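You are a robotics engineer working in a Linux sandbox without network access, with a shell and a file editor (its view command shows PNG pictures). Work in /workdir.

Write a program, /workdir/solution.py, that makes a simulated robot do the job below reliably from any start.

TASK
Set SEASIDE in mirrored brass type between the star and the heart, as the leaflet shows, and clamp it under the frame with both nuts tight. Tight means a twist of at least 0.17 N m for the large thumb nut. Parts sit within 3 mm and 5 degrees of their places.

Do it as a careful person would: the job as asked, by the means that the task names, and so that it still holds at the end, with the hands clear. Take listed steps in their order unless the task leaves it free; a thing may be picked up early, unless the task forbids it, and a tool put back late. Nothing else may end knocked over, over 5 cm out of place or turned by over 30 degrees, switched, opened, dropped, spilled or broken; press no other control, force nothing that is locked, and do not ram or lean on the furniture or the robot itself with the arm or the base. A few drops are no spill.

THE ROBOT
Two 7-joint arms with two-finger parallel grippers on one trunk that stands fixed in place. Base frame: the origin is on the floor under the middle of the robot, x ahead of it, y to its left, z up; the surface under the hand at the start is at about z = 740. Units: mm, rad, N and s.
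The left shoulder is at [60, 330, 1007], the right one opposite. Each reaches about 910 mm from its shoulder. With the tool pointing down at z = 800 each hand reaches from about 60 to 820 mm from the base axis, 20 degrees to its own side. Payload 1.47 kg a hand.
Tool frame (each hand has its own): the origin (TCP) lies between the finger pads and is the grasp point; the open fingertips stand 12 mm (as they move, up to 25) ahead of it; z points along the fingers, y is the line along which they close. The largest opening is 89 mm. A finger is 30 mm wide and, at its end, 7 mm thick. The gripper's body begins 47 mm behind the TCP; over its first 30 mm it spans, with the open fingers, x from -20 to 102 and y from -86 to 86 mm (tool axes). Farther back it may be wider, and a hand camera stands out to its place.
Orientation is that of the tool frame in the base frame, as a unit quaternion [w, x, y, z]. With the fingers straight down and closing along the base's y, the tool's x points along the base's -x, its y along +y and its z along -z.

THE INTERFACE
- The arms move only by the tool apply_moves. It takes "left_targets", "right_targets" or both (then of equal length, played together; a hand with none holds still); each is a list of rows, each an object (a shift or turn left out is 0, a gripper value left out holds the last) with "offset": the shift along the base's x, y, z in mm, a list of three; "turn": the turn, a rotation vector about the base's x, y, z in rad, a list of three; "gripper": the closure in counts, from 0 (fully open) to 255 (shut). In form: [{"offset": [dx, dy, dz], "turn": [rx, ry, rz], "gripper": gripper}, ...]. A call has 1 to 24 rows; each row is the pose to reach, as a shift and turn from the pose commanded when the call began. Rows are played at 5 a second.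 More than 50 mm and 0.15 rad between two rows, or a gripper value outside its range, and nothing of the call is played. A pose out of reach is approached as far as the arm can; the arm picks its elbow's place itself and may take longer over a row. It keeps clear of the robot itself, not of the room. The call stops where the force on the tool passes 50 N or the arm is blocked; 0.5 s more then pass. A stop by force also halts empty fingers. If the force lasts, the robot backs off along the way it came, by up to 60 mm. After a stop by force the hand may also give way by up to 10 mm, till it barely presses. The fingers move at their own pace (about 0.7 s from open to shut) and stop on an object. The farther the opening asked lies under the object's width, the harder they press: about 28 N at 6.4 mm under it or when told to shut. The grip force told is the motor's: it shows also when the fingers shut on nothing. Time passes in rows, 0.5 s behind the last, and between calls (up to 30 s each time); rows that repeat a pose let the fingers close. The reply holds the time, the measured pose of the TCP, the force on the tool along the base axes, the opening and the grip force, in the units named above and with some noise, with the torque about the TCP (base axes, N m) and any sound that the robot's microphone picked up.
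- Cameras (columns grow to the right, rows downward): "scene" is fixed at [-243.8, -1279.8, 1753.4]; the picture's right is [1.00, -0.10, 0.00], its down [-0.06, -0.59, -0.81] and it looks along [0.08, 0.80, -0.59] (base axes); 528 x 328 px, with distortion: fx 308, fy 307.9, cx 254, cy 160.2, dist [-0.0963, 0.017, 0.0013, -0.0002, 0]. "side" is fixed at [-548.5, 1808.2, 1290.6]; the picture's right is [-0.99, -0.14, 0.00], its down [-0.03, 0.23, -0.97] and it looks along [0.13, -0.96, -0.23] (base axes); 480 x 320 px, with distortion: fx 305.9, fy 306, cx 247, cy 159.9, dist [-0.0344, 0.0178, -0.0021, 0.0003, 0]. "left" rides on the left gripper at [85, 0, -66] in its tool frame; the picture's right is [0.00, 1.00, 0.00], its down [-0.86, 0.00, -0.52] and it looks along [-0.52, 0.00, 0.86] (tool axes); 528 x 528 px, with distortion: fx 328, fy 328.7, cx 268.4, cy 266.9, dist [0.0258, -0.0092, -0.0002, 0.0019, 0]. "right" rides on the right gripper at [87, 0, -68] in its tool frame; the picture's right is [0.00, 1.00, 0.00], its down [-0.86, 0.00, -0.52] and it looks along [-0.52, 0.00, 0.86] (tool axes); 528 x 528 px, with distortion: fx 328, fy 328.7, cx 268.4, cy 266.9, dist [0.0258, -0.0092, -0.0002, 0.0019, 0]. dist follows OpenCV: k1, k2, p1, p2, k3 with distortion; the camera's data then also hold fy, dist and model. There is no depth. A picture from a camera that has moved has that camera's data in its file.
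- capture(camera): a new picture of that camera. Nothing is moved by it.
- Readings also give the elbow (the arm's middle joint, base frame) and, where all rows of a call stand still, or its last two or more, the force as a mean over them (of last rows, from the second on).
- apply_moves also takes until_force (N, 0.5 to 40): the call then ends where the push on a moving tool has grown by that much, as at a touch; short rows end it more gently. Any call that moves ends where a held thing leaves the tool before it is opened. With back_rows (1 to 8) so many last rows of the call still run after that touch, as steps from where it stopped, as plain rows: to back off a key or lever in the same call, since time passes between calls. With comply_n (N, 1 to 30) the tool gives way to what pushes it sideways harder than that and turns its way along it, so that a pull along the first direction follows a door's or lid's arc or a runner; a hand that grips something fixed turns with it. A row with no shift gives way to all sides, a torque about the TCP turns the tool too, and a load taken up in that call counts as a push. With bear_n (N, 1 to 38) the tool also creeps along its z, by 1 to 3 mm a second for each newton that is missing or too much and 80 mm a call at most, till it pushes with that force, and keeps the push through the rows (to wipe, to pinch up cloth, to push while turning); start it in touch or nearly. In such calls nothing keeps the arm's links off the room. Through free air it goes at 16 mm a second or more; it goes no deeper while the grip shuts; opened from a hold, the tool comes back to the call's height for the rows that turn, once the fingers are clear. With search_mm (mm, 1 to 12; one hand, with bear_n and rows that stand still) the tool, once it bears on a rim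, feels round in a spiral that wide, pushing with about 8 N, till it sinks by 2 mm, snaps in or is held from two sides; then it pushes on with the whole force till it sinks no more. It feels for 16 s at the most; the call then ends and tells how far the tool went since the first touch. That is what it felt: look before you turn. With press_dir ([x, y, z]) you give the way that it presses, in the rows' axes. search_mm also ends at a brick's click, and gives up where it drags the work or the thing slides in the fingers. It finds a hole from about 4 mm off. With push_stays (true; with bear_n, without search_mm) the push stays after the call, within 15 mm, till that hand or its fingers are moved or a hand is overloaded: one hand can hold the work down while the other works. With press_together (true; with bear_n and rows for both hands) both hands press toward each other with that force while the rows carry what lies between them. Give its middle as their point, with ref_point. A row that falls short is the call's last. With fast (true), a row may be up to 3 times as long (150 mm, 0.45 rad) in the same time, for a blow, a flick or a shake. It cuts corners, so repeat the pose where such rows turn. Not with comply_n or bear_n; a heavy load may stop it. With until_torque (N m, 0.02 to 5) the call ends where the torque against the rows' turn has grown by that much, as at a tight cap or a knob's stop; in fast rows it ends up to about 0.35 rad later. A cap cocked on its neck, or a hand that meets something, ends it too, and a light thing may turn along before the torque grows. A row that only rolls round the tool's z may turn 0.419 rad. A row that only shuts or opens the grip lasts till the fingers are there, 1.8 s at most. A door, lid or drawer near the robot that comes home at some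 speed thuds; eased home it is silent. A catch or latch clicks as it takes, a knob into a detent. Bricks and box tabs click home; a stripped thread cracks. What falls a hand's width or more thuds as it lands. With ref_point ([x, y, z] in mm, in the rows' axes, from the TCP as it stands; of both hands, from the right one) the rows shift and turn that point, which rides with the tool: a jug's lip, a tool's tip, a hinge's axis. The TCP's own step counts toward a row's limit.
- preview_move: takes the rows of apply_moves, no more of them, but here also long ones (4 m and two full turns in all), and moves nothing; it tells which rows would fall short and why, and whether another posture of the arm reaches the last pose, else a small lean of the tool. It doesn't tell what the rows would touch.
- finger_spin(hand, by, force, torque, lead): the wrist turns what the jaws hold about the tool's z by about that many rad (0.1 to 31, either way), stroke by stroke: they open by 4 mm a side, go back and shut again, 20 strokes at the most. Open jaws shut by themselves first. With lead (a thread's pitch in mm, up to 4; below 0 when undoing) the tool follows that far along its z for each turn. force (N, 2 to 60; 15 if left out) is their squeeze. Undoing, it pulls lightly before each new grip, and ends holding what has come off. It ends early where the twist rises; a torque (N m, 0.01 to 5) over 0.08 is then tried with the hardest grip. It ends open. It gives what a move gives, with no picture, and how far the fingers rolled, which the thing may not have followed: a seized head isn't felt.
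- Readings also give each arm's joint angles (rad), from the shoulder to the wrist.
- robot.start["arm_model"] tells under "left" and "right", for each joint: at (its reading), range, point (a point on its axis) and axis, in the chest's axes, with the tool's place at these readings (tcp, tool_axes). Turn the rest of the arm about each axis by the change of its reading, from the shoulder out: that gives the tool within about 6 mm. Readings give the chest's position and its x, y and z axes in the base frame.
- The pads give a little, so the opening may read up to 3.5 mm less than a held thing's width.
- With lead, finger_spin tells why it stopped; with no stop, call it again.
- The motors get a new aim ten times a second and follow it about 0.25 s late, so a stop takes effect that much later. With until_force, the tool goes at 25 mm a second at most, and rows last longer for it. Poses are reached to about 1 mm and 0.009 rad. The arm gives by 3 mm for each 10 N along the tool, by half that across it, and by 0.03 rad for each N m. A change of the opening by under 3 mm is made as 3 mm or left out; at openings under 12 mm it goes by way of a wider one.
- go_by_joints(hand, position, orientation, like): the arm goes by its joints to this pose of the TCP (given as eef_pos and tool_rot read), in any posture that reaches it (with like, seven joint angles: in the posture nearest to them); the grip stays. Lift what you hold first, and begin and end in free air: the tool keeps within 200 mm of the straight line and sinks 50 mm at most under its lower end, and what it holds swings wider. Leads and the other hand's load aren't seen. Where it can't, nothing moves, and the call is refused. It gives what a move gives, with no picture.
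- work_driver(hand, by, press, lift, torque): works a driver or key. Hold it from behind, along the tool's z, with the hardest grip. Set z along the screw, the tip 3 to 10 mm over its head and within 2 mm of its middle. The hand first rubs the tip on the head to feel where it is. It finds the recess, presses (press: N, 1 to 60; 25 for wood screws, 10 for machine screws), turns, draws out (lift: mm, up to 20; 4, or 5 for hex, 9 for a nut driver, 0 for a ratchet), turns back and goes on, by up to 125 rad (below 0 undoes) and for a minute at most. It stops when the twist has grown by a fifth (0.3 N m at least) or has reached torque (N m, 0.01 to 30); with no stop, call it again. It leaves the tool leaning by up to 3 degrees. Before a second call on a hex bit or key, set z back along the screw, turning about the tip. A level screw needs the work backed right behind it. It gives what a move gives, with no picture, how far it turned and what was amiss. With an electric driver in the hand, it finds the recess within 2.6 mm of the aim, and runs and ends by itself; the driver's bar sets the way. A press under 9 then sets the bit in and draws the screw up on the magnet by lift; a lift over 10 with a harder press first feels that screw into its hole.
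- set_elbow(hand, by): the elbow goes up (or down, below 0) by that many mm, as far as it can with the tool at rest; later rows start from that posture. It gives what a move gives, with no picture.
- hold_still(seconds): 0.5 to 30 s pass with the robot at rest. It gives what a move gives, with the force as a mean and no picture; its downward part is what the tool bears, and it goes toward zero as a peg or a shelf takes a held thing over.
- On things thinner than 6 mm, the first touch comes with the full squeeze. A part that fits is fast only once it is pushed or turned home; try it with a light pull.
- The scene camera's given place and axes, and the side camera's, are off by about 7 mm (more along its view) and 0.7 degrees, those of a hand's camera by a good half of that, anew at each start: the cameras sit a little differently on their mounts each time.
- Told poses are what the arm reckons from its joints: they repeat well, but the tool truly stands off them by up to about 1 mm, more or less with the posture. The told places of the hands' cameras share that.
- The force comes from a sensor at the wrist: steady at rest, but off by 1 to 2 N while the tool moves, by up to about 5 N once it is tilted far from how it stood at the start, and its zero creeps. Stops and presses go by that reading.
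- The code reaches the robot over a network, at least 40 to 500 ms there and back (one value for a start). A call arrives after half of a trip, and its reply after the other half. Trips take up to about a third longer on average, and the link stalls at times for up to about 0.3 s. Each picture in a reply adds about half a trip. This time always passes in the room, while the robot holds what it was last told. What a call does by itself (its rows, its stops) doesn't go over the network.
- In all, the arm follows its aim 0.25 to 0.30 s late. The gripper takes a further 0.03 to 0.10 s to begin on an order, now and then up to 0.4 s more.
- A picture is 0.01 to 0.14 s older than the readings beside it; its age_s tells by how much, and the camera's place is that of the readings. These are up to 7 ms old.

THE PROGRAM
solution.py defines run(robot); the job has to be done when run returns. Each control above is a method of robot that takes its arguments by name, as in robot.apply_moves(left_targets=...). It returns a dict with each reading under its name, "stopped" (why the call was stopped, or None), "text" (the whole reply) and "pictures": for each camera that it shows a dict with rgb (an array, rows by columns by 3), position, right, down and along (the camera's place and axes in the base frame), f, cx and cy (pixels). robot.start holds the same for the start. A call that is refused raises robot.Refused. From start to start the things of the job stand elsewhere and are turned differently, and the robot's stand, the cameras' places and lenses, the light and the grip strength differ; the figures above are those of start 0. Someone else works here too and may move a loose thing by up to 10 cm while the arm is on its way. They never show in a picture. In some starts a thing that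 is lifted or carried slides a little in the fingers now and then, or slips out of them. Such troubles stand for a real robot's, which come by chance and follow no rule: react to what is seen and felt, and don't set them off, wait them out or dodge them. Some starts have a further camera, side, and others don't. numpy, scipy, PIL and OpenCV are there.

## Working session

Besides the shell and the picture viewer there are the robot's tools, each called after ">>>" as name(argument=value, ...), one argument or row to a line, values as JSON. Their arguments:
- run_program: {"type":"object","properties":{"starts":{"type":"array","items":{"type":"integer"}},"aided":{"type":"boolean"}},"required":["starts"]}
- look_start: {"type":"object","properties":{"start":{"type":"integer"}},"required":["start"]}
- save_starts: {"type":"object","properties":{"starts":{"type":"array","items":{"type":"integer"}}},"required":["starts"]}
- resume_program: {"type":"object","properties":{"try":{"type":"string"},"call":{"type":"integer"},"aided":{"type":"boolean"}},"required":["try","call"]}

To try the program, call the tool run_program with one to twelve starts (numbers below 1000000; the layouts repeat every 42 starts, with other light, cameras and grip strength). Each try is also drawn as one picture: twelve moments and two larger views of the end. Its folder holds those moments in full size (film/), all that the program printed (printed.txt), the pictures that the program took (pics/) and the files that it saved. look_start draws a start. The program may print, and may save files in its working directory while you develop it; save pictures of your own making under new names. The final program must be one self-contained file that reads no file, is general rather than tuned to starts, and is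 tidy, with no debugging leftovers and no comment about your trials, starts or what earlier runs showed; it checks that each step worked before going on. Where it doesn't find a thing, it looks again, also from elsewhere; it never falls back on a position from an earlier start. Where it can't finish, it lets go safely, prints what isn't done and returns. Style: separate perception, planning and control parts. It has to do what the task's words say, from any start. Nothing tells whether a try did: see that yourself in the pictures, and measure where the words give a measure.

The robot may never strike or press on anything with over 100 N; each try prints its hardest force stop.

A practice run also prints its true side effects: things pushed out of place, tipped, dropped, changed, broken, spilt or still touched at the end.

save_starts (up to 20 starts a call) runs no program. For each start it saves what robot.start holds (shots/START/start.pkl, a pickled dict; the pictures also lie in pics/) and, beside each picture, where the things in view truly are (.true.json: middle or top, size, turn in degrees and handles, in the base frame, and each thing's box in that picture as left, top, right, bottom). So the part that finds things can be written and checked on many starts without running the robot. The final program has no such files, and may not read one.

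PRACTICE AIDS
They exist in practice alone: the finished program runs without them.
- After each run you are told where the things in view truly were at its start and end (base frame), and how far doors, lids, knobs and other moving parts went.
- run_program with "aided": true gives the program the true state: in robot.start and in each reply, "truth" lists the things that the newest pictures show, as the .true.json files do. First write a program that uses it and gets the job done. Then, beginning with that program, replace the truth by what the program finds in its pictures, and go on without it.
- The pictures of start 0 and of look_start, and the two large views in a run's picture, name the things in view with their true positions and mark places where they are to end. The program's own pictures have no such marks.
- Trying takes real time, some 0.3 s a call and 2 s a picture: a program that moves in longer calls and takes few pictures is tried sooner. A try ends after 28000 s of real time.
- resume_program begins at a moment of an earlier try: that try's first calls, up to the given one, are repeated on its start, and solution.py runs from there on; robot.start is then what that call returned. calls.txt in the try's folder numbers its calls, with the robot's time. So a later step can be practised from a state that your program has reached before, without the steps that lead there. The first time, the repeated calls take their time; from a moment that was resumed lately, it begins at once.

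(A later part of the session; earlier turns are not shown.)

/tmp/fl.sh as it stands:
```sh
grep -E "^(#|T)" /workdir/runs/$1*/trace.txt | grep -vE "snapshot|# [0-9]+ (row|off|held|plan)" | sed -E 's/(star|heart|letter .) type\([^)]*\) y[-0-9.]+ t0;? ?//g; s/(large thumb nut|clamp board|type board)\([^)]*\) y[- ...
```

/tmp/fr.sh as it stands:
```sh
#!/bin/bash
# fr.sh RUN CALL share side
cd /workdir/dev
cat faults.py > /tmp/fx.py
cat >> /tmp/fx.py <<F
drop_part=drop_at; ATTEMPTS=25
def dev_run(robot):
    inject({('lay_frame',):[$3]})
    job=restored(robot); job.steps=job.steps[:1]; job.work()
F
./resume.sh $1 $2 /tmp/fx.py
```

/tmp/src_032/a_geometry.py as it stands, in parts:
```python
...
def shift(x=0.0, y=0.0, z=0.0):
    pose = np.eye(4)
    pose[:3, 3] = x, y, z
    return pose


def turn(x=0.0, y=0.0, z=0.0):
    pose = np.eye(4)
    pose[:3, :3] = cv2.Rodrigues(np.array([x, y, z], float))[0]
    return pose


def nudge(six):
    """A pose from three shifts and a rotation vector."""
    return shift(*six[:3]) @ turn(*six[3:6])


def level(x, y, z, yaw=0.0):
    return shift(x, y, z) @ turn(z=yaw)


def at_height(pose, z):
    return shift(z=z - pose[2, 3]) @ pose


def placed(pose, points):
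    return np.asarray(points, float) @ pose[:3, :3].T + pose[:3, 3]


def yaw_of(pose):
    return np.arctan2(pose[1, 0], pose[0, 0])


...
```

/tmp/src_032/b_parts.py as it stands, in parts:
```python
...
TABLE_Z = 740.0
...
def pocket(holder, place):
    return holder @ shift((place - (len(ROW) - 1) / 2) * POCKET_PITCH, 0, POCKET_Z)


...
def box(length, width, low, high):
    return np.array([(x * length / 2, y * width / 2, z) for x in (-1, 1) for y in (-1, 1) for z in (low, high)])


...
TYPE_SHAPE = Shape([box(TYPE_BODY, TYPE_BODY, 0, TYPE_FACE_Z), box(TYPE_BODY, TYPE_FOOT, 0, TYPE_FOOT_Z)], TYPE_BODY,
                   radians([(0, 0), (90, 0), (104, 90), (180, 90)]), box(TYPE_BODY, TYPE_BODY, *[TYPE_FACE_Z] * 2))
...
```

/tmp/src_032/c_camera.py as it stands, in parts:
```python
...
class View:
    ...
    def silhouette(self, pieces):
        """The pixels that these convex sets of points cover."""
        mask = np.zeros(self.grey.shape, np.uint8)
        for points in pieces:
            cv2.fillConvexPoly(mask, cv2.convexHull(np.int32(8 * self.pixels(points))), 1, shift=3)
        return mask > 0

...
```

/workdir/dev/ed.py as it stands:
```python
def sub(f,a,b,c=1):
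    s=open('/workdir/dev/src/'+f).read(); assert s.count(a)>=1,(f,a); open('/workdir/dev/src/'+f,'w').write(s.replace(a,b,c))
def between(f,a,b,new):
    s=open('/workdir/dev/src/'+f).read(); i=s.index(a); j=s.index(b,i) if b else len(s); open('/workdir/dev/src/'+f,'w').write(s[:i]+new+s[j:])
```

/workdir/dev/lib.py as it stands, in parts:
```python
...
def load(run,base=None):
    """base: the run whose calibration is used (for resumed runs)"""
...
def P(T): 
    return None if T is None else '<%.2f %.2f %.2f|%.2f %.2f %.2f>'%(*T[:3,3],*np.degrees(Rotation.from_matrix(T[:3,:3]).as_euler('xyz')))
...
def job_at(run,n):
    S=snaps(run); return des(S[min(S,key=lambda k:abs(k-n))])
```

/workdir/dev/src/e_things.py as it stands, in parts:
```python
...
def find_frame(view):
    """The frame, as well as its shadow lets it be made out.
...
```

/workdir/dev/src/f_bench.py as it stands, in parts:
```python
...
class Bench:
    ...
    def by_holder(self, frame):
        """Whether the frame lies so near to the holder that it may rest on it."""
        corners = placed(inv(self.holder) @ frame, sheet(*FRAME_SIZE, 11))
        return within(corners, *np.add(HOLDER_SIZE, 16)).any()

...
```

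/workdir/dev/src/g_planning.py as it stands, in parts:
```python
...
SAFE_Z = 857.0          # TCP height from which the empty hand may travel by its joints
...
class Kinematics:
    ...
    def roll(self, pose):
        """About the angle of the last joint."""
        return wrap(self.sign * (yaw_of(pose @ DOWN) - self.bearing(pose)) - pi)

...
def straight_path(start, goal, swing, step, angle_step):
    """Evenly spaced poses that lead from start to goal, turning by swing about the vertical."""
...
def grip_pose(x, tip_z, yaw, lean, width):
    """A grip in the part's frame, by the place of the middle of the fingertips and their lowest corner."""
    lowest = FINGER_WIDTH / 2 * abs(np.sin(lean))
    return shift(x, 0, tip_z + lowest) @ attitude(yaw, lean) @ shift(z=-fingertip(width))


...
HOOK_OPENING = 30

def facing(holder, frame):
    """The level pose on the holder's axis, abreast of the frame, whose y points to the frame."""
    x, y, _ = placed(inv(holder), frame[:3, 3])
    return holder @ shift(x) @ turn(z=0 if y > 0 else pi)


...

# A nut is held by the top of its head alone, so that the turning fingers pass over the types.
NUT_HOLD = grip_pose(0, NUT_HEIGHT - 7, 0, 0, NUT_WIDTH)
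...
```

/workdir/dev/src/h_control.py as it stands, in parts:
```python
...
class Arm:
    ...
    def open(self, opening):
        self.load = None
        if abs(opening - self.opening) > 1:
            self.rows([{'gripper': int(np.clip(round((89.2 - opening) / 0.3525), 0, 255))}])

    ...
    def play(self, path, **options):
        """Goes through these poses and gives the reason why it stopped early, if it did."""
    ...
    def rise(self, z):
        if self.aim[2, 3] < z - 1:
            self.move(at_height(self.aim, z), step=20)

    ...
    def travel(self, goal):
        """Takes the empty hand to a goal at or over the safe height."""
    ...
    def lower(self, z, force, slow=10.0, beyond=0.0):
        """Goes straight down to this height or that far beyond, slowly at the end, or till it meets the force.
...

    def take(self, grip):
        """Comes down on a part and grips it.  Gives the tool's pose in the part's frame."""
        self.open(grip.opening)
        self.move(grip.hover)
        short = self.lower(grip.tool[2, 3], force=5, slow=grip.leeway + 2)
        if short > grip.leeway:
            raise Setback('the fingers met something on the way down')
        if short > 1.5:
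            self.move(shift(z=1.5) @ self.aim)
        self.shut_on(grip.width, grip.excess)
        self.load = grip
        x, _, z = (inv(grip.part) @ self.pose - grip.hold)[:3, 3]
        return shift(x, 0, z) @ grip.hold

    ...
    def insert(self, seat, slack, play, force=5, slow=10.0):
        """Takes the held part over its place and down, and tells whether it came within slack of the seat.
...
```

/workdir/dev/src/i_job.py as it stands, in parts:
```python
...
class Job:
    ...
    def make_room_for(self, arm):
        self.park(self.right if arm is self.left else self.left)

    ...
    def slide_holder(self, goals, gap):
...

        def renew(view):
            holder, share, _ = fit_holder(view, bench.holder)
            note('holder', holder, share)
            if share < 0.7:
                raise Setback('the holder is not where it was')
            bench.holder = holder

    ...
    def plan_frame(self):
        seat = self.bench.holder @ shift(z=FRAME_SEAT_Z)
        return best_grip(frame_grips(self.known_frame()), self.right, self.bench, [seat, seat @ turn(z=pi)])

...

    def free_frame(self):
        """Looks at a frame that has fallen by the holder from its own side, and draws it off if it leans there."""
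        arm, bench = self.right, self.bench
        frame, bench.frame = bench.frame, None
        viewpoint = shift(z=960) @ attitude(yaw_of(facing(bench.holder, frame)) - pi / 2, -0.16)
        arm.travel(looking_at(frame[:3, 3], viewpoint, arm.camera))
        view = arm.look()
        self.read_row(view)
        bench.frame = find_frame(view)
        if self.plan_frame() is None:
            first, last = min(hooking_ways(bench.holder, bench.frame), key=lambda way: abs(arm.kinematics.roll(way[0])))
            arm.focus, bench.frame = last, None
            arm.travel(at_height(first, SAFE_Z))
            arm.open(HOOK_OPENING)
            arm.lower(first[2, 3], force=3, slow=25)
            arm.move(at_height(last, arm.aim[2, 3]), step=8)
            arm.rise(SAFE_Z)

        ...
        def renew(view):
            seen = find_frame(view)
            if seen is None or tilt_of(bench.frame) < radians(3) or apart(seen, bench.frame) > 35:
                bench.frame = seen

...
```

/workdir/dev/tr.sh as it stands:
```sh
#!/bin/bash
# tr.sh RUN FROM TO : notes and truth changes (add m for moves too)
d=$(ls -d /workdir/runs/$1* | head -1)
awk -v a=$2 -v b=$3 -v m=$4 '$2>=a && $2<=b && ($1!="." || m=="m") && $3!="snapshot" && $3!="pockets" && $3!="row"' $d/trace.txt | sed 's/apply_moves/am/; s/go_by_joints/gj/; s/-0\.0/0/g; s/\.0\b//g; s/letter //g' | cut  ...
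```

View /tmp/m.png

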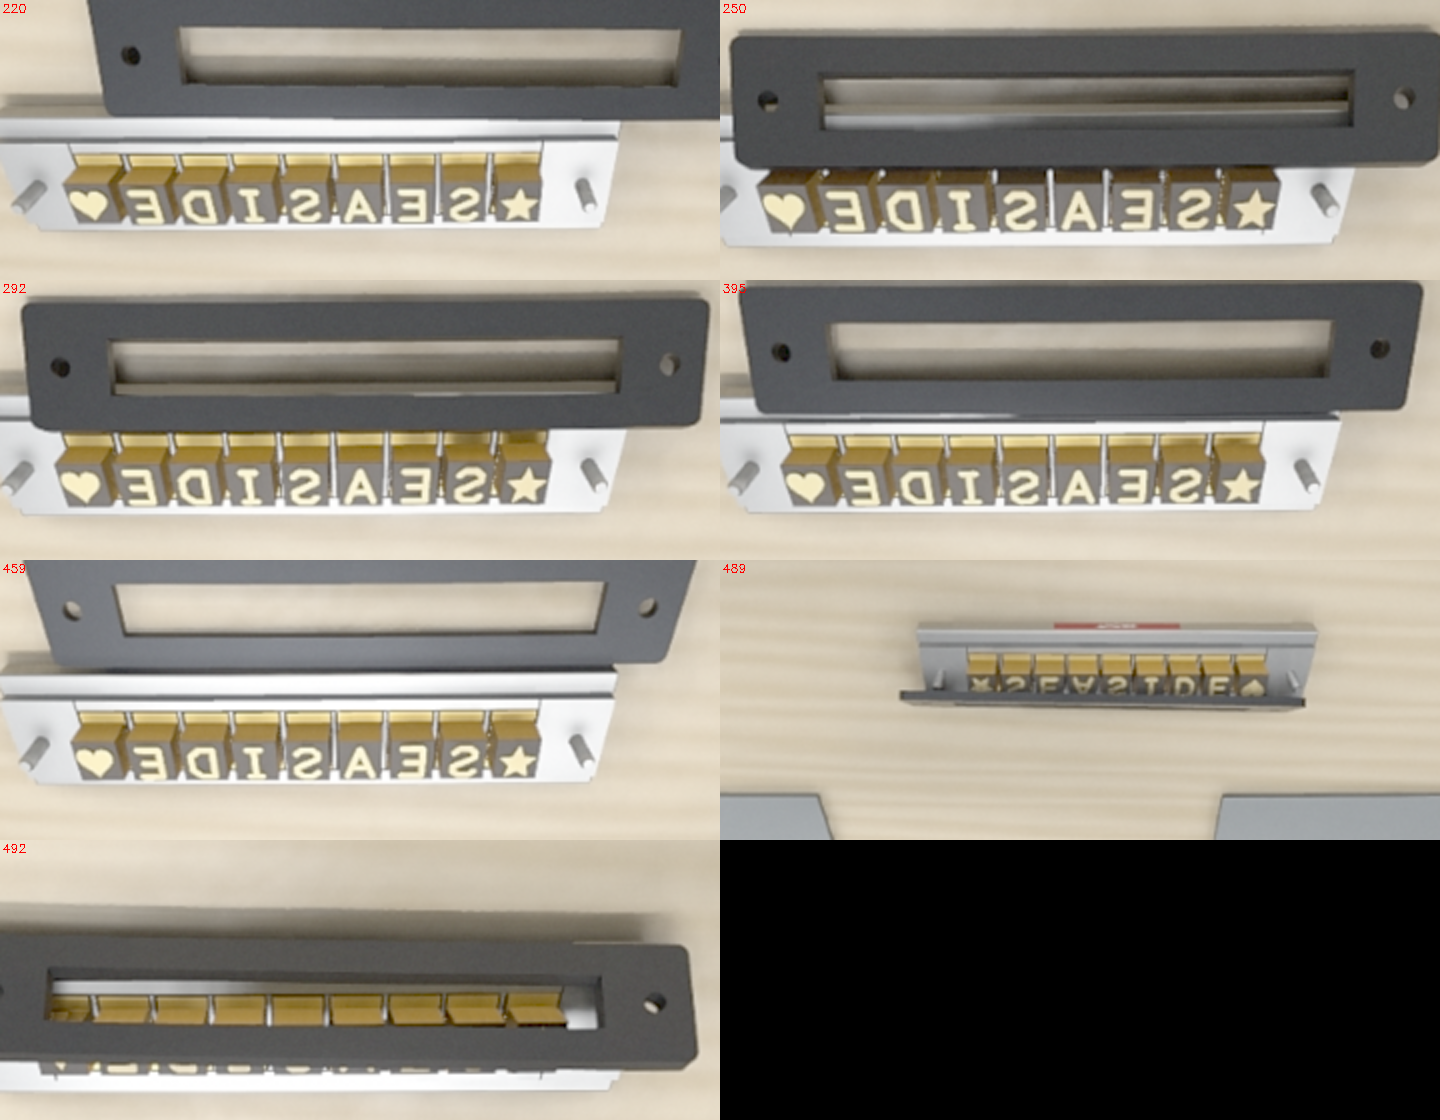

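```bash
cd /workdir/dev; grep "until_force': 3" ../runs/035_start45/trace.txt | cut -c1-150; cat > /tmp/b.py <<'E'
from lib import *
def darkness(view):
    surround = cv2.morphologyEx(cv2.blur(view.grey, (5, 5)), cv2.MORPH_CLOSE, np.ones((121, 121), np.uint8))
    return np.clip((0.4 - view.grey / (surround + 1)) / 0.1, -1, 1)
FRAME_PIECES=[*(box(250,12,0,6)+(0,s*16,0) for s in (-1,1)),*(box(30.5,44,0,6)+(s*109.75,0,0) for s in (-1,1))]
def fit(views,rough,holder):
    faces=[placed(pocket(holder,k),piece) for k in range(9) for piece in TYPE_SHAPE.pieces[:1]]
    gains=[darkness(v)*v.clear for v in views]
    gains=[np.where(v.silhouette(faces),np.minimum(g,0),g) for v,g in zip(views,gains)]
    def gain(pose): return sum(g[v.silhouette([placed(pose,p) for p in FRAME_PIECES])].sum() for v,g in zip(views,gains))
    def refined(pose):
        for step in (8,4,4,2,2,1,1,.5):
            for move in step*np.diag([1,1,1,.04,.008,.008]):
                pose=max((pose@nudge(s*move) for s in (0,-1,1)),key=gain)
        return pose
    fits=[refined(level(*rough[:2,3],z,yaw_of(rough))@turn(x=r)) for z in (750,775) for r in radians((-45,0,45))]
    return max(fits,key=gain),[int(gain(f)) for f in fits]
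V=load('035_start45','033_start45'); H=job_at('033_start45',192).bench.holder
for a,b in ((217,220),(247,250),(259,262),(283,292),(392,395),(440,443),(456,459),(489,492)):
    t=[t for t in V[b].truth if 'frame' in t['name']][0]; t0=time.time()
    f,g=fit([V[a],V[b]],find_frame(V[a]),H)
    print(a,b,t['centre'],t['tilt'],placed(f,(0,0,3))-t['centre'],P(f),g,'%.1fs'%(time.time()-t0))
E
./py /tmp/b.py
```

```text
. 223 apply_moves r {'until_force': 3} 344.4 [467.8, -57.5, 778.8] F [-0.1, 0.5, 0.0] w 30.0 0.0  
. 224 apply_moves r {'until_force': 3} 346.1 [468.0, -57.2, 766.2] F [-0.4, 0.3, 0.1] w 30.0 0.0  
. 253 apply_moves r {'until_force': 3} 401.3 [450.3, -30.7, 782.6] F [0.5, 0.1, 0.5] w 30.0 0.1 row 20: TOUCH 
. 265 apply_moves r {'until_force': 3} 424.7 [451.9, -29.8, 782.0] F [0.8, 0.4, 0.5] w 30.0 0.1 row 20: TOUCH 
. 277 apply_moves r {'until_force': 3} 447.8 [453.7, -31.1, 780.8] F [0.7, 0.9, 0.6] w 29.6 0.1 row 20: TOUCH 
. 304 apply_moves r {'until_force': 3} 490.2 [454.4, -31.7, 780.5] F [0.3, 0.3, 0.1] w 30.4 0.1 row 20: TOUCH 
. 328 apply_moves r {'until_force': 3} 528.5 [455.1, -30.5, 779.9] F [-0.1, 0.2, 0.7] w 29.6 0.0 row 20: TOUCH 
. 349 apply_moves r {'until_force': 3} 561.6 [444.7, -31.2, 789.1] F [1.1, 0.9, 0.7] w 30.0 0.0 row 17: TOUCH 
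. 364 apply_moves r {'until_force': 3} 587.5 [458.8, -30.0, 779.1] F [-0.1, 0.6, 0.0] w 30.0 0.0  
. 365 apply_moves r {'until_force': 3} 588.6 [459.0, -30.1, 777.9] F [0.1, 0.4, 0.1] w 30.0 0.1 row 3: TOUCH 
. 386 apply_moves r {'until_force': 3} 621.9 [445.4, -31.0, 785.3] F [0.7, 0.4, 0.9] w 30.4 0.0 row 20: TOUCH 
. 401 apply_moves r {'until_force': 3} 650.5 [460.7, -31.8, 778.7] F [0.1, 0.5, 0.0] w 30.0 0.1  
. 402 apply_moves r {'until_force': 3} 652.0 [461.1, -31.9, 774.3] F [0.3, 0.6, 0.3] w 30.0 0.1 row 4: TOUCH 
. 417 apply_moves r {'until_force': 3} 680.9 [461.2, -30.0, 779.2] F [0.2, 0.3, 0.0] w 30.8 0.1  
. 418 apply_moves r {'until_force': 3} 682.3 [461.3, -30.5, 774.9] F [1.0, 0.7, 0.7] w 30.4 0.0 row 5: TOUCH 
. 433 apply_moves r {'until_force': 3} 711.0 [462.4, -30.2, 778.5] F [0.2, 0.4, 0.3] w 30.4 0.0  
. 434 apply_moves r {'until_force': 3} 712.6 [462.7, -30.6, 774.3] F [1.0, 0.4, 1.4] w 30.4 0.1 row 5: TOUCH 
. 449 apply_moves r {'until_force': 3} 740.8 [463.9, -29.6, 778.8] F [0.1, 0.4, 0.1] w 30.0 0.1  
. 450 apply_moves r {'until_force': 3} 742.3 [464.4, -29.1, 773.6] F [0.4, 0.2, 0.6] w 30.0 0.0 row 5: TOUCH 
. 465 apply_moves r {'until_force': 3} 770.4 [468.5, -29.4, 778.5] F [0.0, 0.5, 0.2] w 30.0 0.1  
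. 466 apply_moves r {'until_force': 3} 772.2 [468.2, -29.4, 766.8] F [0.6, 0.2, 0.2] w 30.0 0.0  
217 220 [447.0, -58.0, 750.0] 19 [ 0.33 -0.61 -4.88] <446.43 -58.59 742.26|17.50 0.00 88.82> [17526, 18173, 20143, 12355, 3096, 13536] 1.0s
247 250 [430.0, -32.0, 756.0] 37 [ 1.18  0.89 -5.13] <429.23 -31.09 748.58|40.42 0.00 89.56> [14352, 18006, 18507, 13450, 18107, 15299] 1.0s
259 262 [433.0, -32.0, 755.0] 34 [ 0.34 -0.17 -6.69] <431.55 -32.16 745.90|36.67 0.14 89.42> [11323, 19794, 19786, 9644, 13486, 13419] 1.0sTraceback (most recent call last):
  File "<string>", line 1, in <module>
    import sys; sys.path.insert(0,'.'); exec(open('/tmp/b.py').read())
                                        ~~~~^^^^^^^^^^^^^^^^^^^^^^^^^^
  File "<string>", line 21, in <module>
  File "<string>", line 16, in fit
TypeError: 'NoneType' object is not subscriptable
```

```bash
cd /workdir/dev; sed -i 's/(283,292)/(289,292)/; s/(0.4 - view.grey/(0.55 - view.grey/' /tmp/b.py; ./py /tmp/b.py
```

```text
217 220 [447.0, -58.0, 750.0] 19 [ 0.58 -0.57 -7.44] <446.56 -58.59 739.73|19.79 0.80 88.62> [20168, 19741, 20858, 14058, 8572, 13209] 1.0s
247 250 [430.0, -32.0, 756.0] 37 [ 1.94  0.89 -5.78] <430.00 -31.10 747.93|40.42 0.00 89.56> [16510, 17320, 19277, 14887, 19102, 16930] 1.0s
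259 262 [433.0, -32.0, 755.0] 34 [ 0.35  0.79 -4.89] <431.51 -31.16 747.74|37.82 -0.55 89.19> [14715, 20541, 20378, 14860, 20179, 17965] 1.0s
289 292 [436.0, -32.0, 754.0] 31 [ 0.97  1.2  -8.39] <435.31 -30.80 743.11|33.55 0.30 89.55> [14515, 21594, 21663, 13955, 16664, 21031] 1.0s
392 395 [443.0, -30.0, 751.0] 21 [ 0.47 -0.13 -6.46] <442.23 -30.15 741.81|24.38 0.82 89.12> [11366, 19046, 19362, 11696, 16335, 16617] 1.0s
440 443 [447.0, -30.0, 750.0] 19 [4.84 2.35 2.39] <449.67 -27.66 750.31|46.15 0.81 89.39> [11449, 16770, 17352, 11050, 15722, 12342] 1.0s
456 459 [449.0, -30.0, 743.0] 0 [ 1.13 -0.69 -1.  ] <449.78 -30.62 739.02|6.87 -1.39 89.28> [8136, 16652, 14781, 8375, 10021, 12906] 1.0s
489 492 [415.0, -17.0, 773.0] 51 [  6.19   4.13 -17.02] <418.75 -12.85 754.22|54.17 0.00 89.46> [10949, 11952, 13020, 9973, 12604, 12740] 1.0s
```

```bash
cd /workdir/dev; cat > /tmp/e.py <<'E'
import sys; sys.path.insert(0,'/workdir/dev')
from ed import *
between('g_planning.py','def facing','# A nut is held by the top','''def hooking_way(holder, frame, kinematics):
    """The tool's first and last pose to draw a frame off the holder, by one finger in its window."""
    offset = placed(inv(level(*frame[:2, 3], 0, yaw_of(frame))), holder[:3, 3])[1]
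    away = level(*frame[:2, 3], TABLE_Z, yaw_of(frame) + (pi if offset > 0 else 0))
    ways = [[away @ shift(y=finger + HOOK_OPENING / 2) @ grip_pose(0, 2.5, yaw, 0, HOOK_OPENING)
             for finger in (8, max(30, 84 - abs(offset)))] for yaw in (0, pi)]
    return min(ways, key=lambda way: abs(kinematics.roll(way[0])))


''')
between('i_job.py','    def free_frame','        def renew(view):\n            seen = find_frame','''    def draw_frame_off(self):
        """Slides a frame that has fallen against the holder out onto the table."""
        arm, bench = self.right, self.bench
        first, last = hooking_way(bench.holder, bench.frame, arm.kinematics)
        arm.focus, bench.frame = last, None
        self.make_room_for(arm)
        arm.travel(at_height(first, SAFE_Z))
        arm.open(HOOK_OPENING)
        arm.lower(first[2, 3], force=3, slow=25)
        arm.rub(last, force=4)
        arm.rise(SAFE_Z)

    def lay_frame(self):
        arm, bench = self.right, self.bench
        if self.plan_frame() is None and bench.by_holder(bench.frame):
            self.draw_frame_off()

''')
sub('h_control.py','''    def take(self, grip):''','''    def rub(self, goal, force):
        """Goes slowly to over the goal, bearing down on whatever is under the fingers."""
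        self.play(straight_path(self.aim, at_height(goal, self.aim[2, 3]), 0, 4, 0.1), bear_n=force)
        self.aim = self.pose

    def take(self, grip):''')
E
python3 /tmp/e.py; /tmp/fr.sh 033_start45 192 "(40,-50),(20,-25),(8,-10),(30,-35),(14,-17),(5,-7),(3,-4)"
```

```text
/workdir/runs/033_start45
2056 ../solution.py
```

>>> resume_program(
  try="033_start45",
  call=192,
  aided=true,
)

```text
start 45: the program ran to its end; ended at 1234 s after 576 calls; force stops 0; side effects: none; picture: runs/036_start45/film.png
truly, at the start (base frame, mm): type holder middle [613.0, -85.0, 760.0], turned -60.0 degrees; star type middle [662.0, 118.0, 760.0], turned -90.0 degrees; letter s type middle [734.0, 178.0, 760.0], turned 90.0 degrees; letter e type middle [594.0, 288.0, 760.0], turned 135.0 degrees; letter a type middle [590.0, 118.0, 760.0], turned -90.0 degrees; letter s type middle [675.0, 241.0, 760.0], turned -26.0 degrees; letter i type middle [590.0, 238.0, 760.0], turned -96.0 degrees; letter d type middle [749.0, 228.0, 760.0], turned 7.0 degrees; letter e type middle [662.0, 178.0, 760.0], turned -180.0 degrees; heart type middle [607.0, 185.0, 760.0], turned -152.0 degrees; clamp frame middle [711.0, -376.0, 759.0], turned -91.0 degrees; large thumb nut middle [612.0, -305.0, 758.0], turned -91.0 degrees; large thumb nut middle [593.0, -351.0, 758.0], turned -2.0 degrees; clamp board middle [656.0, -375.0, 748.0], turned -91.0 degrees; type board middle [660.0, 220.0, 744.0], turned -90.0 degrees; letter t type middle [662.0, 298.0, 760.0], turned 85.0 degrees
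truly, at the end (base frame, mm): type holder middle [401.0, -8.0, 760.0], turned -91.0 degrees; star type middle [400.0, -93.0, 766.0], turned -91.0 degrees; letter s type middle [401.0, -8.0, 766.0], turned 90.0 degrees; letter e type middle [400.0, -50.0, 766.0], turned -91.0 degrees; letter a type middle [401.0, -29.0, 766.0], turned -91.0 degrees; letter s type middle [400.0, -71.0, 766.0], turned -91.0 degrees; letter i type middle [401.0, 13.0, 766.0], turned -91.0 degrees; letter d type middle [401.0, 34.0, 766.0], turned -90.0 degrees; letter e type middle [401.0, 55.0, 766.0], turned -90.0 degrees; heart type middle [402.0, 76.0, 766.0], turned -91.0 degrees; clamp frame middle [431.0, -27.0, 756.0], turned -91.0 degrees; large thumb nut middle [612.0, -305.0, 758.0], turned -91.0 degrees; large thumb nut middle [593.0, -351.0, 758.0], turned -2.0 degrees; type board middle [660.0, 220.0, 744.0], turned -90.0 degrees; letter f type middle [734.0, 118.0, 760.0], turned -90.0 degrees; letter t type middle [662.0, 298.0, 760.0], turned 85.0 degrees
ed out of the {self.side} hand')
<run_path>.Setback: a part slipped out of the right hand
```

```bash
/tmp/fl.sh 036; grep bear_n /workdir/runs/036*/trace.txt | cut -c1-200
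```

```text
T 197 clamp frame(711.0, -376.0, 759.0) y-91.0 t0; title stamp leaflet(916.0, -96.0, 873.0) y-90.0 t0; eyelet tin(565.0, -625.0, 7
# 197 frame <710.5 -374.6 754.2|0.0 0.0 89.3> 0.99 0.65 0.68 2 True
# 203 DROP <441.2 -42.4 807.9|180.0 0.0 89.6> 40 -50
# 204 SETBACK lay_frame [] a part slipped out of the right hand
T 208 clamp frame(445.0, -60.0, 750.0) y-91.0 t19
# 208 frame <443.3 -60.3 744.5|21.5 0.4 89.0> 0.62 0.58 0.96 2 True
T 218 clamp frame(474.0, -60.0, 743.0) y-91.0 t0
# 218 frame <471.9 -61.2 738.0|0.0 0.0 88.8> 0.91 1.00 1.00 2 True
# 222 frame <473.3 -59.0 738.4|0.0 0.0 88.7> 0.84 1.00 1.00 2 True
# 229 DROP <421.2 -17.6 815.2|180.0 0.0 89.6> 20 -25
# 230 SETBACK lay_frame [] a part slipped out of the right hand
T 234 clamp frame(431.0, -34.0, 756.0) y-91.0 t37
# 234 frame <410.8 -35.8 753.8|0.0 0.0 87.8> 0.70 0.48 0.60 2 True
# 237 frame <415.2 -36.8 754.0|0.0 0.0 89.6> 0.72 0.79 0.80 2 True
T 246 clamp frame(433.0, -34.0, 755.0) y-91.0 t34
# 246 frame <420.8 -33.7 751.9|0.0 0.0 89.5> 0.68 0.76 0.77 2 True
# 246 SETBACK lay_frame [] no grip has room and is within reach
T 255 clamp frame(442.0, -34.0, 751.0) y-91.0 t22
# 255 frame <440.7 -34.4 744.8|25.8 0.4 89.4> 0.57 0.53 0.92 2 True
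# 255 SETBACK lay_frame [] no grip has room and is within reach
T 265 clamp frame(474.0, -34.0, 743.0) y-91.0 t0
# 265 frame <472.7 -34.5 737.6|0.0 0.0 89.3> 0.92 1.00 1.00 2 True
# 269 frame <474.9 -35.2 738.6|0.0 0.0 89.3> 0.89 0.99 0.99 2 True
# 276 DROP <409.0 -32.5 815.0|-180.0 0.0 -90.4> 8 -10
# 277 SETBACK lay_frame [] a part slipped out of the right hand
T 281 clamp frame(415.0, -17.0, 773.0) y-92.0 t51
# 281 frame <405.2 -9.0 749.9|0.0 0.0 89.4> 0.62 0.74 0.54 2 True
# 290 frame <402.6 -10.5 757.7|0.0 0.0 89.3> 0.60 0.70 0.89 1 True
# 293 frame <403.4 -13.6 754.4|-4.6 -7.5 93.2> 0.60 0.76 0.90 2 True
# 297 frame <408.8 -15.9 745.9|0.0 0.0 88.4> 0.78 0.67 0.83 1 True
# 301 frame <404.7 -9.3 750.0|0.0 0.0 89.4> 0.61 0.75 0.64 2 True
# 301 SETBACK lay_frame [] no grip has room and is within reach
T 310 clamp frame(416.0, -17.0, 772.0) y-92.0 t50
# 310 frame <409.1 -8.8 749.5|0.0 0.0 88.7> 0.61 0.63 0.65 1 True
# 313 frame <402.9 -10.5 753.6|0.0 0.0 89.4> 0.59 0.81 0.89 1 True
# 316 frame <409.0 -15.4 748.5|0.0 0.0 88.7> 0.66 0.61 0.79 0 True
# 319 frame <403.1 -9.6 752.7|0.0 0.0 89.4> 0.64 0.78 0.77 2 True
# 319 SETBACK lay_frame [] no grip has room and is within reach
# 328 frame <402.3 -11.3 757.7|0.0 0.0 89.3> 0.59 0.69 0.89 1 True
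# 331 frame <403.2 -14.1 754.4|-5.0 -7.6 93.3> 0.58 0.77 0.91 2 True
# 335 frame <407.8 -15.6 755.4|0.0 0.0 88.5> 0.79 0.68 0.81 1 True
# 339 frame <403.5 -10.9 752.5|0.0 0.0 89.4> 0.63 0.78 0.83 1 True
# 342 frame <403.2 -14.2 753.7|-4.2 -7.1 93.0> 0.60 0.77 0.91 2 True
# 347 SETBACK lay_frame [] a part slipped out of the right hand
T 353 clamp frame(415.0, -14.0, 773.0) y-91.0 t51
# 353 frame <404.2 -9.4 751.4|0.0 0.0 89.5> 0.60 0.74 0.88 2 True
T 362 clamp frame(415.0, -14.0, 772.0) y-92.0 t51
# 362 frame <400.9 -7.8 761.1|0.0 0.0 89.2> 0.61 0.76 0.87 2 True
# 366 frame <412.6 -11.0 744.4|0.0 0.0 89.5> 0.82 0.53 0.85 1 True
# 370 frame <403.0 -10.3 753.9|0.0 0.0 89.4> 0.61 0.75 0.90 1 True
# 373 frame <403.5 -10.0 752.5|0.0 0.0 89.5> 0.59 0.77 0.90 1 True
# 376 frame <403.2 -7.6 753.7|0.0 0.0 89.3> 0.64 0.83 0.92 2 True
# 380 frame <413.3 -6.2 749.7|0.0 0.0 89.6> 0.84 0.54 0.77 0 True
# 384 frame <404.5 -9.9 750.5|0.0 0.0 89.5> 0.64 0.74 0.89 2 True
# 384 SETBACK lay_frame [] no grip has room and is within reach
T 393 clamp frame(416.0, -14.0, 772.0) y-92.0 t51
# 393 frame <400.7 -8.8 762.4|0.0 0.0 89.4> 0.62 0.68 0.86 1 True
# 396 frame <403.2 -10.2 753.8|0.0 0.0 89.3> 0.61 0.74 0.90 1 True
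# 399 frame <408.7 -19.5 748.5|0.0 0.0 88.7> 0.65 0.66 0.78 0 True
# 402 frame <403.6 -10.4 753.4|0.0 0.0 89.4> 0.64 0.83 0.90 2 True
# 402 SETBACK lay_frame [] no grip has room and is within reach
# 411 frame <407.1 -9.0 751.0|0.0 0.0 88.4> 0.59 0.53 0.80 2 True
# 414 frame <404.2 -9.9 751.9|0.0 0.0 89.4> 0.59 0.77 0.89 1 True
# 417 frame <408.5 -19.9 748.1|0.0 0.0 88.6> 0.64 0.63 0.60 1 True
# 420 frame <403.8 -9.6 753.2|0.0 0.0 89.3> 0.62 0.83 0.89 2 True
# 420 SETBACK lay_frame [] no grip has room and is within reach
# 429 frame <400.4 -9.1 762.5|0.0 0.0 89.4> 0.60 0.68 0.86 1 True
# 432 frame <403.2 -9.8 754.0|0.0 0.0 89.4> 0.60 0.78 0.89 1 True
# 435 frame <408.8 -19.3 748.5|0.0 0.0 88.8> 0.66 0.70 0.78 0 True
# 438 frame <401.2 -13.1 757.3|0.0 0.0 89.4> 0.65 0.80 0.88 1 True
# 441 frame <409.1 -15.0 746.7|0.0 0.0 88.6> 0.65 0.68 0.65 1 True
# 444 frame <403.5 -7.6 753.9|0.0 0.0 89.4> 0.63 0.79 0.89 2 True
# 448 frame <413.2 -7.6 749.1|0.0 0.0 89.7> 0.83 0.56 0.78 1 True
# 452 frame <405.0 -12.3 750.3|-7.3 -6.4 92.8> 0.62 0.73 0.91 2 True
# 452 SETBACK lay_frame [] no grip has room and is within reach
T 461 clamp frame(415.0, -15.0, 772.0) y-92.0 t51
# 461 frame <400.7 -9.0 761.2|0.0 0.0 89.4> 0.60 0.66 0.87 1 True
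# 464 frame <403.0 -10.2 753.4|0.0 0.0 89.5> 0.59 0.76 0.90 1 True
# 467 frame <408.1 -19.1 749.4|0.0 0.0 88.7> 0.64 0.62 0.77 0 True
# 470 frame <403.2 -10.4 753.3|0.0 0.0 89.3> 0.65 0.83 0.89 1 True
# 473 frame <409.0 -15.2 747.1|0.0 0.0 88.7> 0.65 0.67 0.65 1 True
# 476 frame <405.4 -10.9 750.4|0.0 0.0 89.4> 0.65 0.73 0.89 1 True
# 479 frame <407.9 -16.5 751.7|0.0 0.0 88.7> 0.63 0.69 0.63 1 False
# 515 SETBACK lay_frame [] the frame is not to be seen
# 518 frame <400.2 -9.1 761.8|0.0 0.0 89.3> 0.60 0.66 0.87 1 True
# 521 frame <403.5 -10.0 752.7|0.0 0.0 89.4> 0.62 0.75 0.89 1 True
# 524 frame <409.2 -18.6 746.8|0.0 0.0 88.7> 0.65 0.66 0.78 0 True
# 527 frame <403.3 -10.3 753.2|0.0 0.0 89.3> 0.63 0.87 0.91 2 True
T 536 clamp frame(415.0, -15.0, 773.0) y-91.0 t51
# 536 frame <403.5 -8.0 757.4|0.0 0.0 88.5> 0.61 0.62 0.65 2 True
# 540 frame <413.2 -7.5 747.9|0.0 0.0 89.5> 0.83 0.51 0.78 1 True
# 544 frame <404.8 -9.4 750.3|0.0 0.0 89.6> 0.63 0.78 0.86 2 True
# 544 SETBACK lay_frame [] no grip has room and is within reach
# 553 frame <401.0 -8.8 761.7|0.0 0.0 89.3> 0.62 0.66 0.87 1 True
# 556 frame <403.0 -9.7 753.1|0.0 0.0 89.4> 0.62 0.79 0.89 1 True
# 559 frame <408.7 -10.6 748.3|0.0 0.0 88.7> 0.65 0.68 0.78 0 True
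# 562 frame <403.4 -10.4 752.8|0.0 0.0 89.4> 0.65 0.80 0.91 2 True
# 562 SETBACK lay_frame [] no grip has room and is within reach
# 571 frame <400.8 -8.2 761.5|0.0 0.0 89.3> 0.61 0.65 0.87 0 True
# 574 frame <404.2 -9.7 752.5|0.0 0.0 89.4> 0.60 0.79 0.91 1 True
# 577 frame <408.4 -19.9 749.2|0.0 0.0 88.6> 0.65 0.62 0.78 0 True
# 580 frame <403.2 -10.3 753.5|0.0 0.0 89.3> 0.63 0.81 0.89 2 True
# 584 frame <413.0 -7.6 747.0|0.0 0.0 89.7> 0.85 0.57 0.78 1 True
# 588 frame <404.4 -9.2 751.0|0.0 0.0 89.5> 0.60 0.72 0.89 2 True
# 588 SETBACK lay_frame [] no grip has room and is within reach
# 597 frame <405.0 -7.7 756.1|0.0 0.0 88.3> 0.62 0.55 0.87 2 True
# 600 frame <403.7 -9.9 753.5|0.0 0.0 89.4> 0.61 0.74 0.89 1 True
# 603 frame <408.2 -20.1 750.2|0.0 0.0 88.6> 0.65 0.63 0.78 0 True
# 606 frame <403.5 -10.2 753.6|0.0 0.0 89.3> 0.63 0.86 0.90 2 True
# 610 frame <413.0 -7.8 747.3|0.0 0.0 89.8> 0.84 0.59 0.79 1 True
# 614 frame <404.5 -9.7 751.4|0.0 0.0 89.6> 0.63 0.71 0.89 1 True
# 617 frame <403.4 -13.7 754.2|-5.8 -6.9 93.0> 0.62 0.76 0.91 2 True
# 621 frame <412.4 -12.2 732.9|0.0 0.0 88.8> 0.78 0.39 0.87 1 True
# 625 frame <403.0 -10.3 753.6|0.0 0.0 89.3> 0.61 0.75 0.83 1 True
# 628 frame <403.3 -9.9 753.5|0.0 0.0 89.3> 0.60 0.82 0.89 1 True
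# 631 frame <405.0 -11.8 750.1|0.0 0.0 89.4> 0.65 0.73 0.89 1 True
# 634 frame <408.0 -16.3 750.1|0.0 0.0 88.6> 0.65 0.63 0.64 0 True
# 637 frame <403.3 -10.1 753.3|0.0 0.0 89.4> 0.64 0.80 0.90 2 True
# 637 SETBACK lay_frame [] no grip has room and is within reach
# 646 frame <400.9 -8.8 761.2|0.0 0.0 89.4> 0.61 0.67 0.86 1 True
. 213 apply_moves r {'bear_n': 4} 335.1 [499.1, -61.6, 764.7] F [-1.7, 0.9, 3.3] w 30.8 0.5  
. 241 apply_moves r {'bear_n': 4} 379.8 [499.9, -37.6, 770.1] F [-0.3, 0.3, -0.2] w 30.4 0.0  
. 250 apply_moves r {'bear_n': 4} 397.8 [499.5, -34.8, 764.5] F [-0.5, 0.3, 1.0] w 30.0 0.0  
. 260 apply_moves r {'bear_n': 4} 417.1 [499.7, -34.8, 764.4] F [-3.7, 0.1, 4.9] w 30.8 1.0  
. 285 apply_moves r {'bear_n': 4} 466.1 [500.4, -10.3, 781.2] F [-0.3, 0.0, -0.2] w 30.4 0.0  
. 305 apply_moves r {'bear_n': 4} 494.9 [500.3, -10.4, 779.0] F [-0.5, 0.5, -0.2] w 30.0 0.1  
. 323 apply_moves r {'bear_n': 4} 522.2 [499.8, -10.5, 781.3] F [-0.1, 0.3, -0.1] w 30.0 0.0  
. 357 apply_moves r {'bear_n': 4} 578.0 [500.0, -9.7, 779.0] F [-0.3, 0.5, 0.0] w 30.4 0.2  
. 388 apply_moves r {'bear_n': 4} 628.5 [500.0, -10.8, 779.4] F [0.2, 0.9, -0.1] w 30.4 0.0  
. 406 apply_moves r {'bear_n': 4} 654.7 [500.1, -11.3, 781.4] F [-0.1, 0.1, -0.1] w 30.4 0.0  
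. 424 apply_moves r {'bear_n': 4} 682.9 [499.6, -10.4, 782.0] F [0.4, 0.0, 0.2] w 30.0 0.0  
. 456 apply_moves r {'bear_n': 4} 736.3 [499.9, -7.7, 781.3] F [0.0, 0.4, -0.3] w 30.8 0.1  
. 531 apply_moves r {'bear_n': 4} 842.0 [500.1, -12.1, 780.8] F [0.3, 0.2, 0.3] w 30.0 0.0  
. 548 apply_moves r {'bear_n': 4} 876.0 [499.8, -10.6, 780.4] F [0.5, 0.0, 0.2] w 30.8 0.1  
. 566 apply_moves r {'bear_n': 4} 903.6 [500.7, -11.0, 780.3] F [0.6, 0.0, -0.1] w 30.4 0.1  
. 592 apply_moves r {'bear_n': 4} 948.5 [499.7, -10.2, 779.7] F [0.7, 0.0, 0.2] w 30.0 0.1  
. 641 apply_moves r {'bear_n': 4} 1019.9 [499.9, -11.2, 786.4] F [0.9, -0.2, 0.3] w 30.4 0.0  
. 659 apply_moves r {'bear_n': 4} 1045.9 [500.3, -11.0, 785.1] F [0.8, -0.6, 0.5] w 30.4 0.0  
. 679 apply_moves r {'bear_n': 4} 1075.1 [500.2, -7.6, 783.1] F [0.8, 0.1, 0.8] w 30.8 0.0  
. 691 apply_moves r {'bear_n': 4} 1094.6 [500.1, -16.0, 770.3] F [0.4, -0.3, -0.1] w 30.4 0.0  
. 700 apply_moves r {'bear_n': 4} 1112.8 [500.1, -15.5, 769.7] F [0.7, 0.0, 0.2] w 30.8 0.2  
. 716 apply_moves r {'bear_n': 4} 1138.9 [499.8, -15.0, 764.8] F [-1.6, 0.5, 3.3] w 30.0 0.4  
. 741 apply_moves r {'bear_n': 4} 1189.1 [500.2, -42.3, 767.6] F [0.7, 0.0, 0.6] w 30.0 0.1  
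. 751 apply_moves r {'bear_n': 4} 1208.1 [499.4, -43.0, 764.7] F [-1.2, 0.3, 3.5] w 30.8 0.4  
```

```bash
cd /workdir/dev; cat > /tmp/e.py <<'E'
import sys; sys.path.insert(0,'/workdir/dev')
from ed import *
sub('h_control.py','0, 4, 0.1), bear_n','0, 1.5, 0.1), bear_n')
sub('i_job.py','arm.rub(last, force=4)','arm.rub(last, force=6)')
E
python3 /tmp/e.py; sed -i 's/ATTEMPTS=25/ATTEMPTS=12/' /tmp/fr.sh; /tmp/fr.sh 033_start44 345 "(20,-25),(30,-35),(14,-17),(50,-70),(24,-10)"
```

```text
/workdir/runs/033_start44
2056 ../solution.py
```

>>> resume_program(
  try="033_start44",
  call=345,
  aided=true,
)

```text
start 44: the program ran to its end; ended at 1069 s after 217 calls; force stops 0; side effects: none; picture: runs/037_start44/film.png
truly, at the start (base frame, mm): type holder middle [611.0, -126.0, 760.0], turned 22.0 degrees; star type middle [612.0, 118.0, 760.0], turned -90.0 degrees; letter s type middle [674.0, 184.0, 760.0], turned -79.0 degrees; letter e type middle [540.0, 298.0, 760.0], turned -82.0 degrees; letter a type middle [540.0, 118.0, 760.0], turned -90.0 degrees; letter s type middle [623.0, 224.0, 760.0], turned -108.0 degrees; letter i type middle [540.0, 238.0, 760.0], turned -96.0 degrees; letter d type middle [684.0, 238.0, 760.0], turned 90.0 degrees; letter e type middle [612.0, 178.0, 760.0], turned -180.0 degrees; heart type middle [540.0, 178.0, 760.0], turned -85.0 degrees; clamp frame middle [662.0, -381.0, 759.0], turned -89.0 degrees; large thumb nut middle [560.0, -313.0, 758.0], turned -89.0 degrees; large thumb nut middle [544.0, -361.0, 758.0], turned 9.0 degrees; type board middle [610.0, 220.0, 744.0], turned -90.0 degrees; letter t type middle [612.0, 298.0, 760.0], turned 85.0 degrees; letter f type middle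 [684.0, 118.0, 760.0], turned -90.0 degrees
truly, at the end (base frame, mm): type holder middle [401.0, -4.0, 760.0], turned 90.0 degrees; star type middle [402.0, 80.0, 766.0], turned 90.0 degrees; letter s type middle [401.0, 59.0, 766.0], turned -90.0 degrees; letter e type middle [401.0, 38.0, 766.0], turned 90.0 degrees; letter a type middle [401.0, 18.0, 766.0], turned 90.0 degrees; letter s type middle [401.0, -4.0, 766.0], turned -91.0 degrees; letter i type middle [401.0, -25.0, 766.0], turned -90.0 degrees; letter d type middle [401.0, -46.0, 766.0], turned 90.0 degrees; letter e type middle [401.0, -67.0, 766.0], turned 90.0 degrees; heart type middle [401.0, -88.0, 766.0], turned 89.0 degrees; clamp frame middle [401.0, -5.0, 763.0], turned -90.0 degrees; letter f type middle [690.0, 121.0, 760.0], turned -89.0 degrees; type board middle [615.0, 222.0, 744.0], turned -89.0 degrees; letter t type middle [616.0, 300.0, 760.0], turned 86.0 degrees; clamp board middle [607.0, -382.0, 748.0], turned -89.0 degrees; letter r type middle [688.0, 301.0, 760.0], turned -89.0 degrees
```

```bash
/tmp/fl.sh 037 70
```

```text
T 350 clamp frame(662.0, -381.0, 759.0) y-89.0 t0; title stamp leaflet(868.0, -108.0, 873.0) y-91.0 t0; eyelet tin(515.0, -625.0, 
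# 350 frame <661.9 -378.9 756.4|0.0 0.0 91.5> 0.96 0.58 0.66 2 True
# 356 DROP <421.0 -14.5 807.9|180.0 0.0 89.6> 20 -25
# 357 SETBACK lay_frame [] a part slipped out of the right hand
T 361 clamp frame(433.0, -31.0, 755.0) y-90.0 t33; 
# 361 frame <418.5 -32.0 754.5|0.0 0.0 89.7> 0.67 0.50 0.80 2 True
# 364 frame <417.2 -32.8 755.5|0.0 0.0 90.0> 0.67 0.66 0.64 2 True
T 374 clamp frame(477.0, -30.0, 747.0) y-78.0 t11; 
# 374 frame <475.5 -29.6 746.7|0.0 0.0 102.4> 0.92 0.92 1.00 2 True
# 378 frame <482.7 -43.1 764.6|0.0 0.0 102.3> 0.87 0.79 0.82 1 True
# 382 frame <474.3 -30.1 747.8|0.0 0.0 102.3> 0.90 0.89 0.99 2 True
# 390 DROP <430.7 -67.4 807.9|-180.0 0.0 -90.4> 30 -35
# 391 SETBACK lay_frame [] a part slipped out of the right hand
T 395 clamp frame(441.0, -42.0, 751.0) y-90.0 t22
# 395 frame <431.6 -42.3 750.2|0.0 0.0 89.7> 0.58 0.50 0.75 2 True
# 398 frame <433.8 -42.3 748.9|0.0 0.0 89.6> 0.57 0.59 0.93 2 True
# 401 frame <433.4 -42.0 748.8|0.0 0.0 89.8> 0.57 0.60 0.74 2 True
# 404 frame <439.7 -42.3 747.7|23.6 -0.0 89.7> 0.61 0.75 0.99 2 True
T 415 clamp frame(477.0, -43.0, 743.0) y-78.0 t0
# 415 frame <476.2 -43.1 740.2|0.0 0.0 102.2> 0.87 0.99 0.99 2 True
# 419 frame <477.0 -41.7 739.6|0.0 0.0 102.2> 0.81 0.91 0.92 2 True
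# 425 DROP <414.8 -35.3 814.8|-180.0 0.0 -90.4> 14 -17
# 426 SETBACK lay_frame [] a part slipped out of the right hand
T 430 clamp frame(434.0, -20.0, 754.0) y-90.0 t33
# 430 frame <422.3 -21.3 754.0|0.0 0.0 89.1> 0.67 0.36 0.82 2 True
# 433 frame <415.6 -21.5 753.7|0.0 0.0 89.6> 0.68 0.68 0.49 2 True
T 444 clamp frame(477.0, -22.0, 743.0) y-77.0 t0; 
# 444 frame <476.4 -21.7 740.4|0.0 0.0 103.0> 0.89 0.97 0.96 2 True
# 448 frame <477.0 -20.8 740.2|0.0 0.0 103.0> 0.81 0.89 0.89 2 True
# 454 DROP <450.8 -88.2 814.3|-180.0 0.0 -90.4> 50 -70
# 455 SETBACK lay_frame [] a part slipped out of the right hand
T 459 clamp frame(451.0, -76.0, 743.0) y-90.0 t0
# 459 frame <450.7 -76.0 740.5|0.0 0.0 90.3> 0.72 0.75 0.88 2 True
T 469 clamp frame(475.0, -76.0, 743.0) y-90.0 t0
# 469 frame <473.9 -75.8 740.5|0.0 0.0 90.4> 0.93 1.00 1.00 2 True
# 473 frame <474.3 -74.3 740.4|0.0 0.0 90.3> 0.90 0.93 0.93 2 True
# 479 SETBACK lay_frame [] the right hand fell short: stopped in row 3 (right hand): the held thing left the tool; the commanded p
# 480 SETBACK lay_frame [] a part slipped out of the right hand
T 486 clamp frame(474.0, -76.0, 743.0) y-89.0 t0
# 486 frame <473.0 -76.7 740.4|0.0 0.0 91.1> 0.92 0.99 0.99 2 True
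# 490 frame <472.8 -75.4 740.5|0.0 0.0 91.1> 0.85 0.98 0.97 2 True
# 497 DROP <425.0 0.5 813.7|180.0 0.0 89.6> 24 -10
# 498 SETBACK lay_frame [] a part slipped out of the right hand
T 502 clamp frame(446.0, -16.0, 750.0) y-90.0 t19
# 502 frame <438.6 -16.5 747.9|0.0 0.0 89.5> 0.60 0.54 0.97 2 True
# 505 frame <439.1 -16.5 747.6|0.0 0.0 89.5> 0.61 0.58 0.96 2 True
# 508 frame <438.3 -17.2 747.1|0.0 0.0 89.7> 0.59 0.57 0.98 2 True
# 511 frame <444.0 -15.6 747.0|20.3 0.2 89.6> 0.67 0.52 0.98 2 True
T 522 clamp frame(478.0, -18.0, 743.0) y-77.0 t0; 
# 522 frame <476.2 -18.3 740.2|0.0 0.0 103.4> 0.87 0.97 0.97 2 True
# 526 frame <477.8 -16.7 740.4|0.0 0.0 103.2> 0.79 0.88 0.87 2 True
T 533 clamp frame(478.0, -19.0, 792.0) y-76.0 t0; 
# 534 SETBACK lay_frame [] a part slipped out of the right hand
T 540 clamp frame(401.0, -4.0, 763.0) y-90.0 t0
# 540 frame <400.4 -4.1 760.3|0.0 0.0 89.6> 0.84 0.96 0.96 2 True
# 544 frame <402.2 -3.2 760.9|0.0 0.0 89.6> 0.95 0.72 0.78 2 True
T 550 clamp frame(402.0, -4.0, 793.0) y-90.0 t0; 
T 553 clamp frame(401.0, -7.0, 792.0) y-90.0 t0
T 556 clamp frame(400.0, -4.0, 787.0) y-90.0 t0
# 558 insert 0 0.86 <-0.1 0.0 -0.9|-0.1 -0.0 -0.0>
T 561 clamp frame(401.0, -5.0, 763.0) y-90.0 t0
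# 561 ends [[-112.00 0.01 0.83] [112.00 0.07 1.01]] 0.96
# 562 finished
```

```bash
cd /workdir/dev; ./tr.sh 037 473 481 m | cut -c1-220; ./tr.sh 037 526 536 m | cut -c1-220
```

```text
# 473 frame <474.3 -74.3 740.4|0 0 90.3> 0.90 0.93 0.93 2 True
# 473 plan <474.3 -74.3 740.4|0 0 -89.7> <-15 0 17.9|180 0 180> 60 7.10
. 474 am r  908.1 [474.3, -59.4, 858.3] F [0.6, 0.1, 0.3] w 60.5 0  
. 475 am r {'until_force': 5} 912.9 [473.7, -59.6, 766.3] F [0.2, -0.7, 0.3] w 60.5 0.1  
. 476 am r {'until_force': 5} 914.8 [474.3, -59.4, 761.6] F [0.4, -0.1, 0.4] w 60.5 0.1 row 4: TOUCH 
. 477 am r  915.8 [473.9, -59.4, 762.6] F [0.5, -0.4, 0.1] w 60.5 0  
. 478 am r  917.7 [474.1, -59.2, 764.3] F [1.9, 0.5, 2.1] w 44 27.4  
. 479 am r  919.2 [474, -59.5, 813.4] F [0.2, -0.3, -0.2] w 22.7 2.6 row 3: the held thing left the tool 
# 479 SETBACK lay_frame [] the right hand fell short: stopped in row 3 (right hand): the held thing left the tool; the commanded pose is now the measured one
. 480 am r  920.2 [474, -59.5, 813.3] F [0.1, -0.5, -0.1] w 0 22.2  
# 480 SETBACK lay_frame [] a part slipped out of the right hand
. 481 am r  921.4 [474, -59.5, 813.3] F [0.1, -0.4, -0.1] w 10 0.1  
T 526 f type(690, 121, 760) y-89 t0
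# 526 frame <477.8 -16.7 740.4|0 0 103.2> 0.79 0.88 0.87 2 True
# 526 plan <477.8 -16.7 740.4|0 0 103.2> <-15 0 17.9|180 0 180> 74 0.59
. 527 am r  1006.3 [481.2, -31.4, 857.3] F [0.6, -0.2, 0] w 74.5 0  
. 528 am r {'until_force': 5} 1011.1 [481, -31.2, 766.2] F [0.5, 0.1, -0.3] w 74.5 0.1  
. 529 am r {'until_force': 5} 1012.7 [481.1, -31.2, 758.1] F [-0.6, -0.6, 1.1] w 74.5 0  
. 530 am r  1014.6 [481.7, -29.9, 764.3] F [-3, -1.7, 11.8] w 44 26.1  
. 531 am r  1016 [480.9, -31.6, 813.8] F [0.6, -0.2, -1.6] w 44 26.1  
T 533 clamp frame(478, -19, 792) y-76 t0; t type(616, 300, 760) y86 t0
# 533 held frame <0 0 0.1|0 0.1 0.1> 0.91 1
. 534 am r  1019.8 [400.1, -17.8, 814] F [0.5, -0.4, -0.5] w 3.2 3.5 row 4: the held thing left the tool 
# 534 SETBACK lay_frame [] a part slipped out of the right hand
. 535 am r  1021 [400.2, -18, 814] F [0.6, -0.2, -0.2] w 11.9 0  
. 536 am r  1022.4 [400, -17.7, 856.5] F [0.6, 0, -0.4] w 11.9 0  
```

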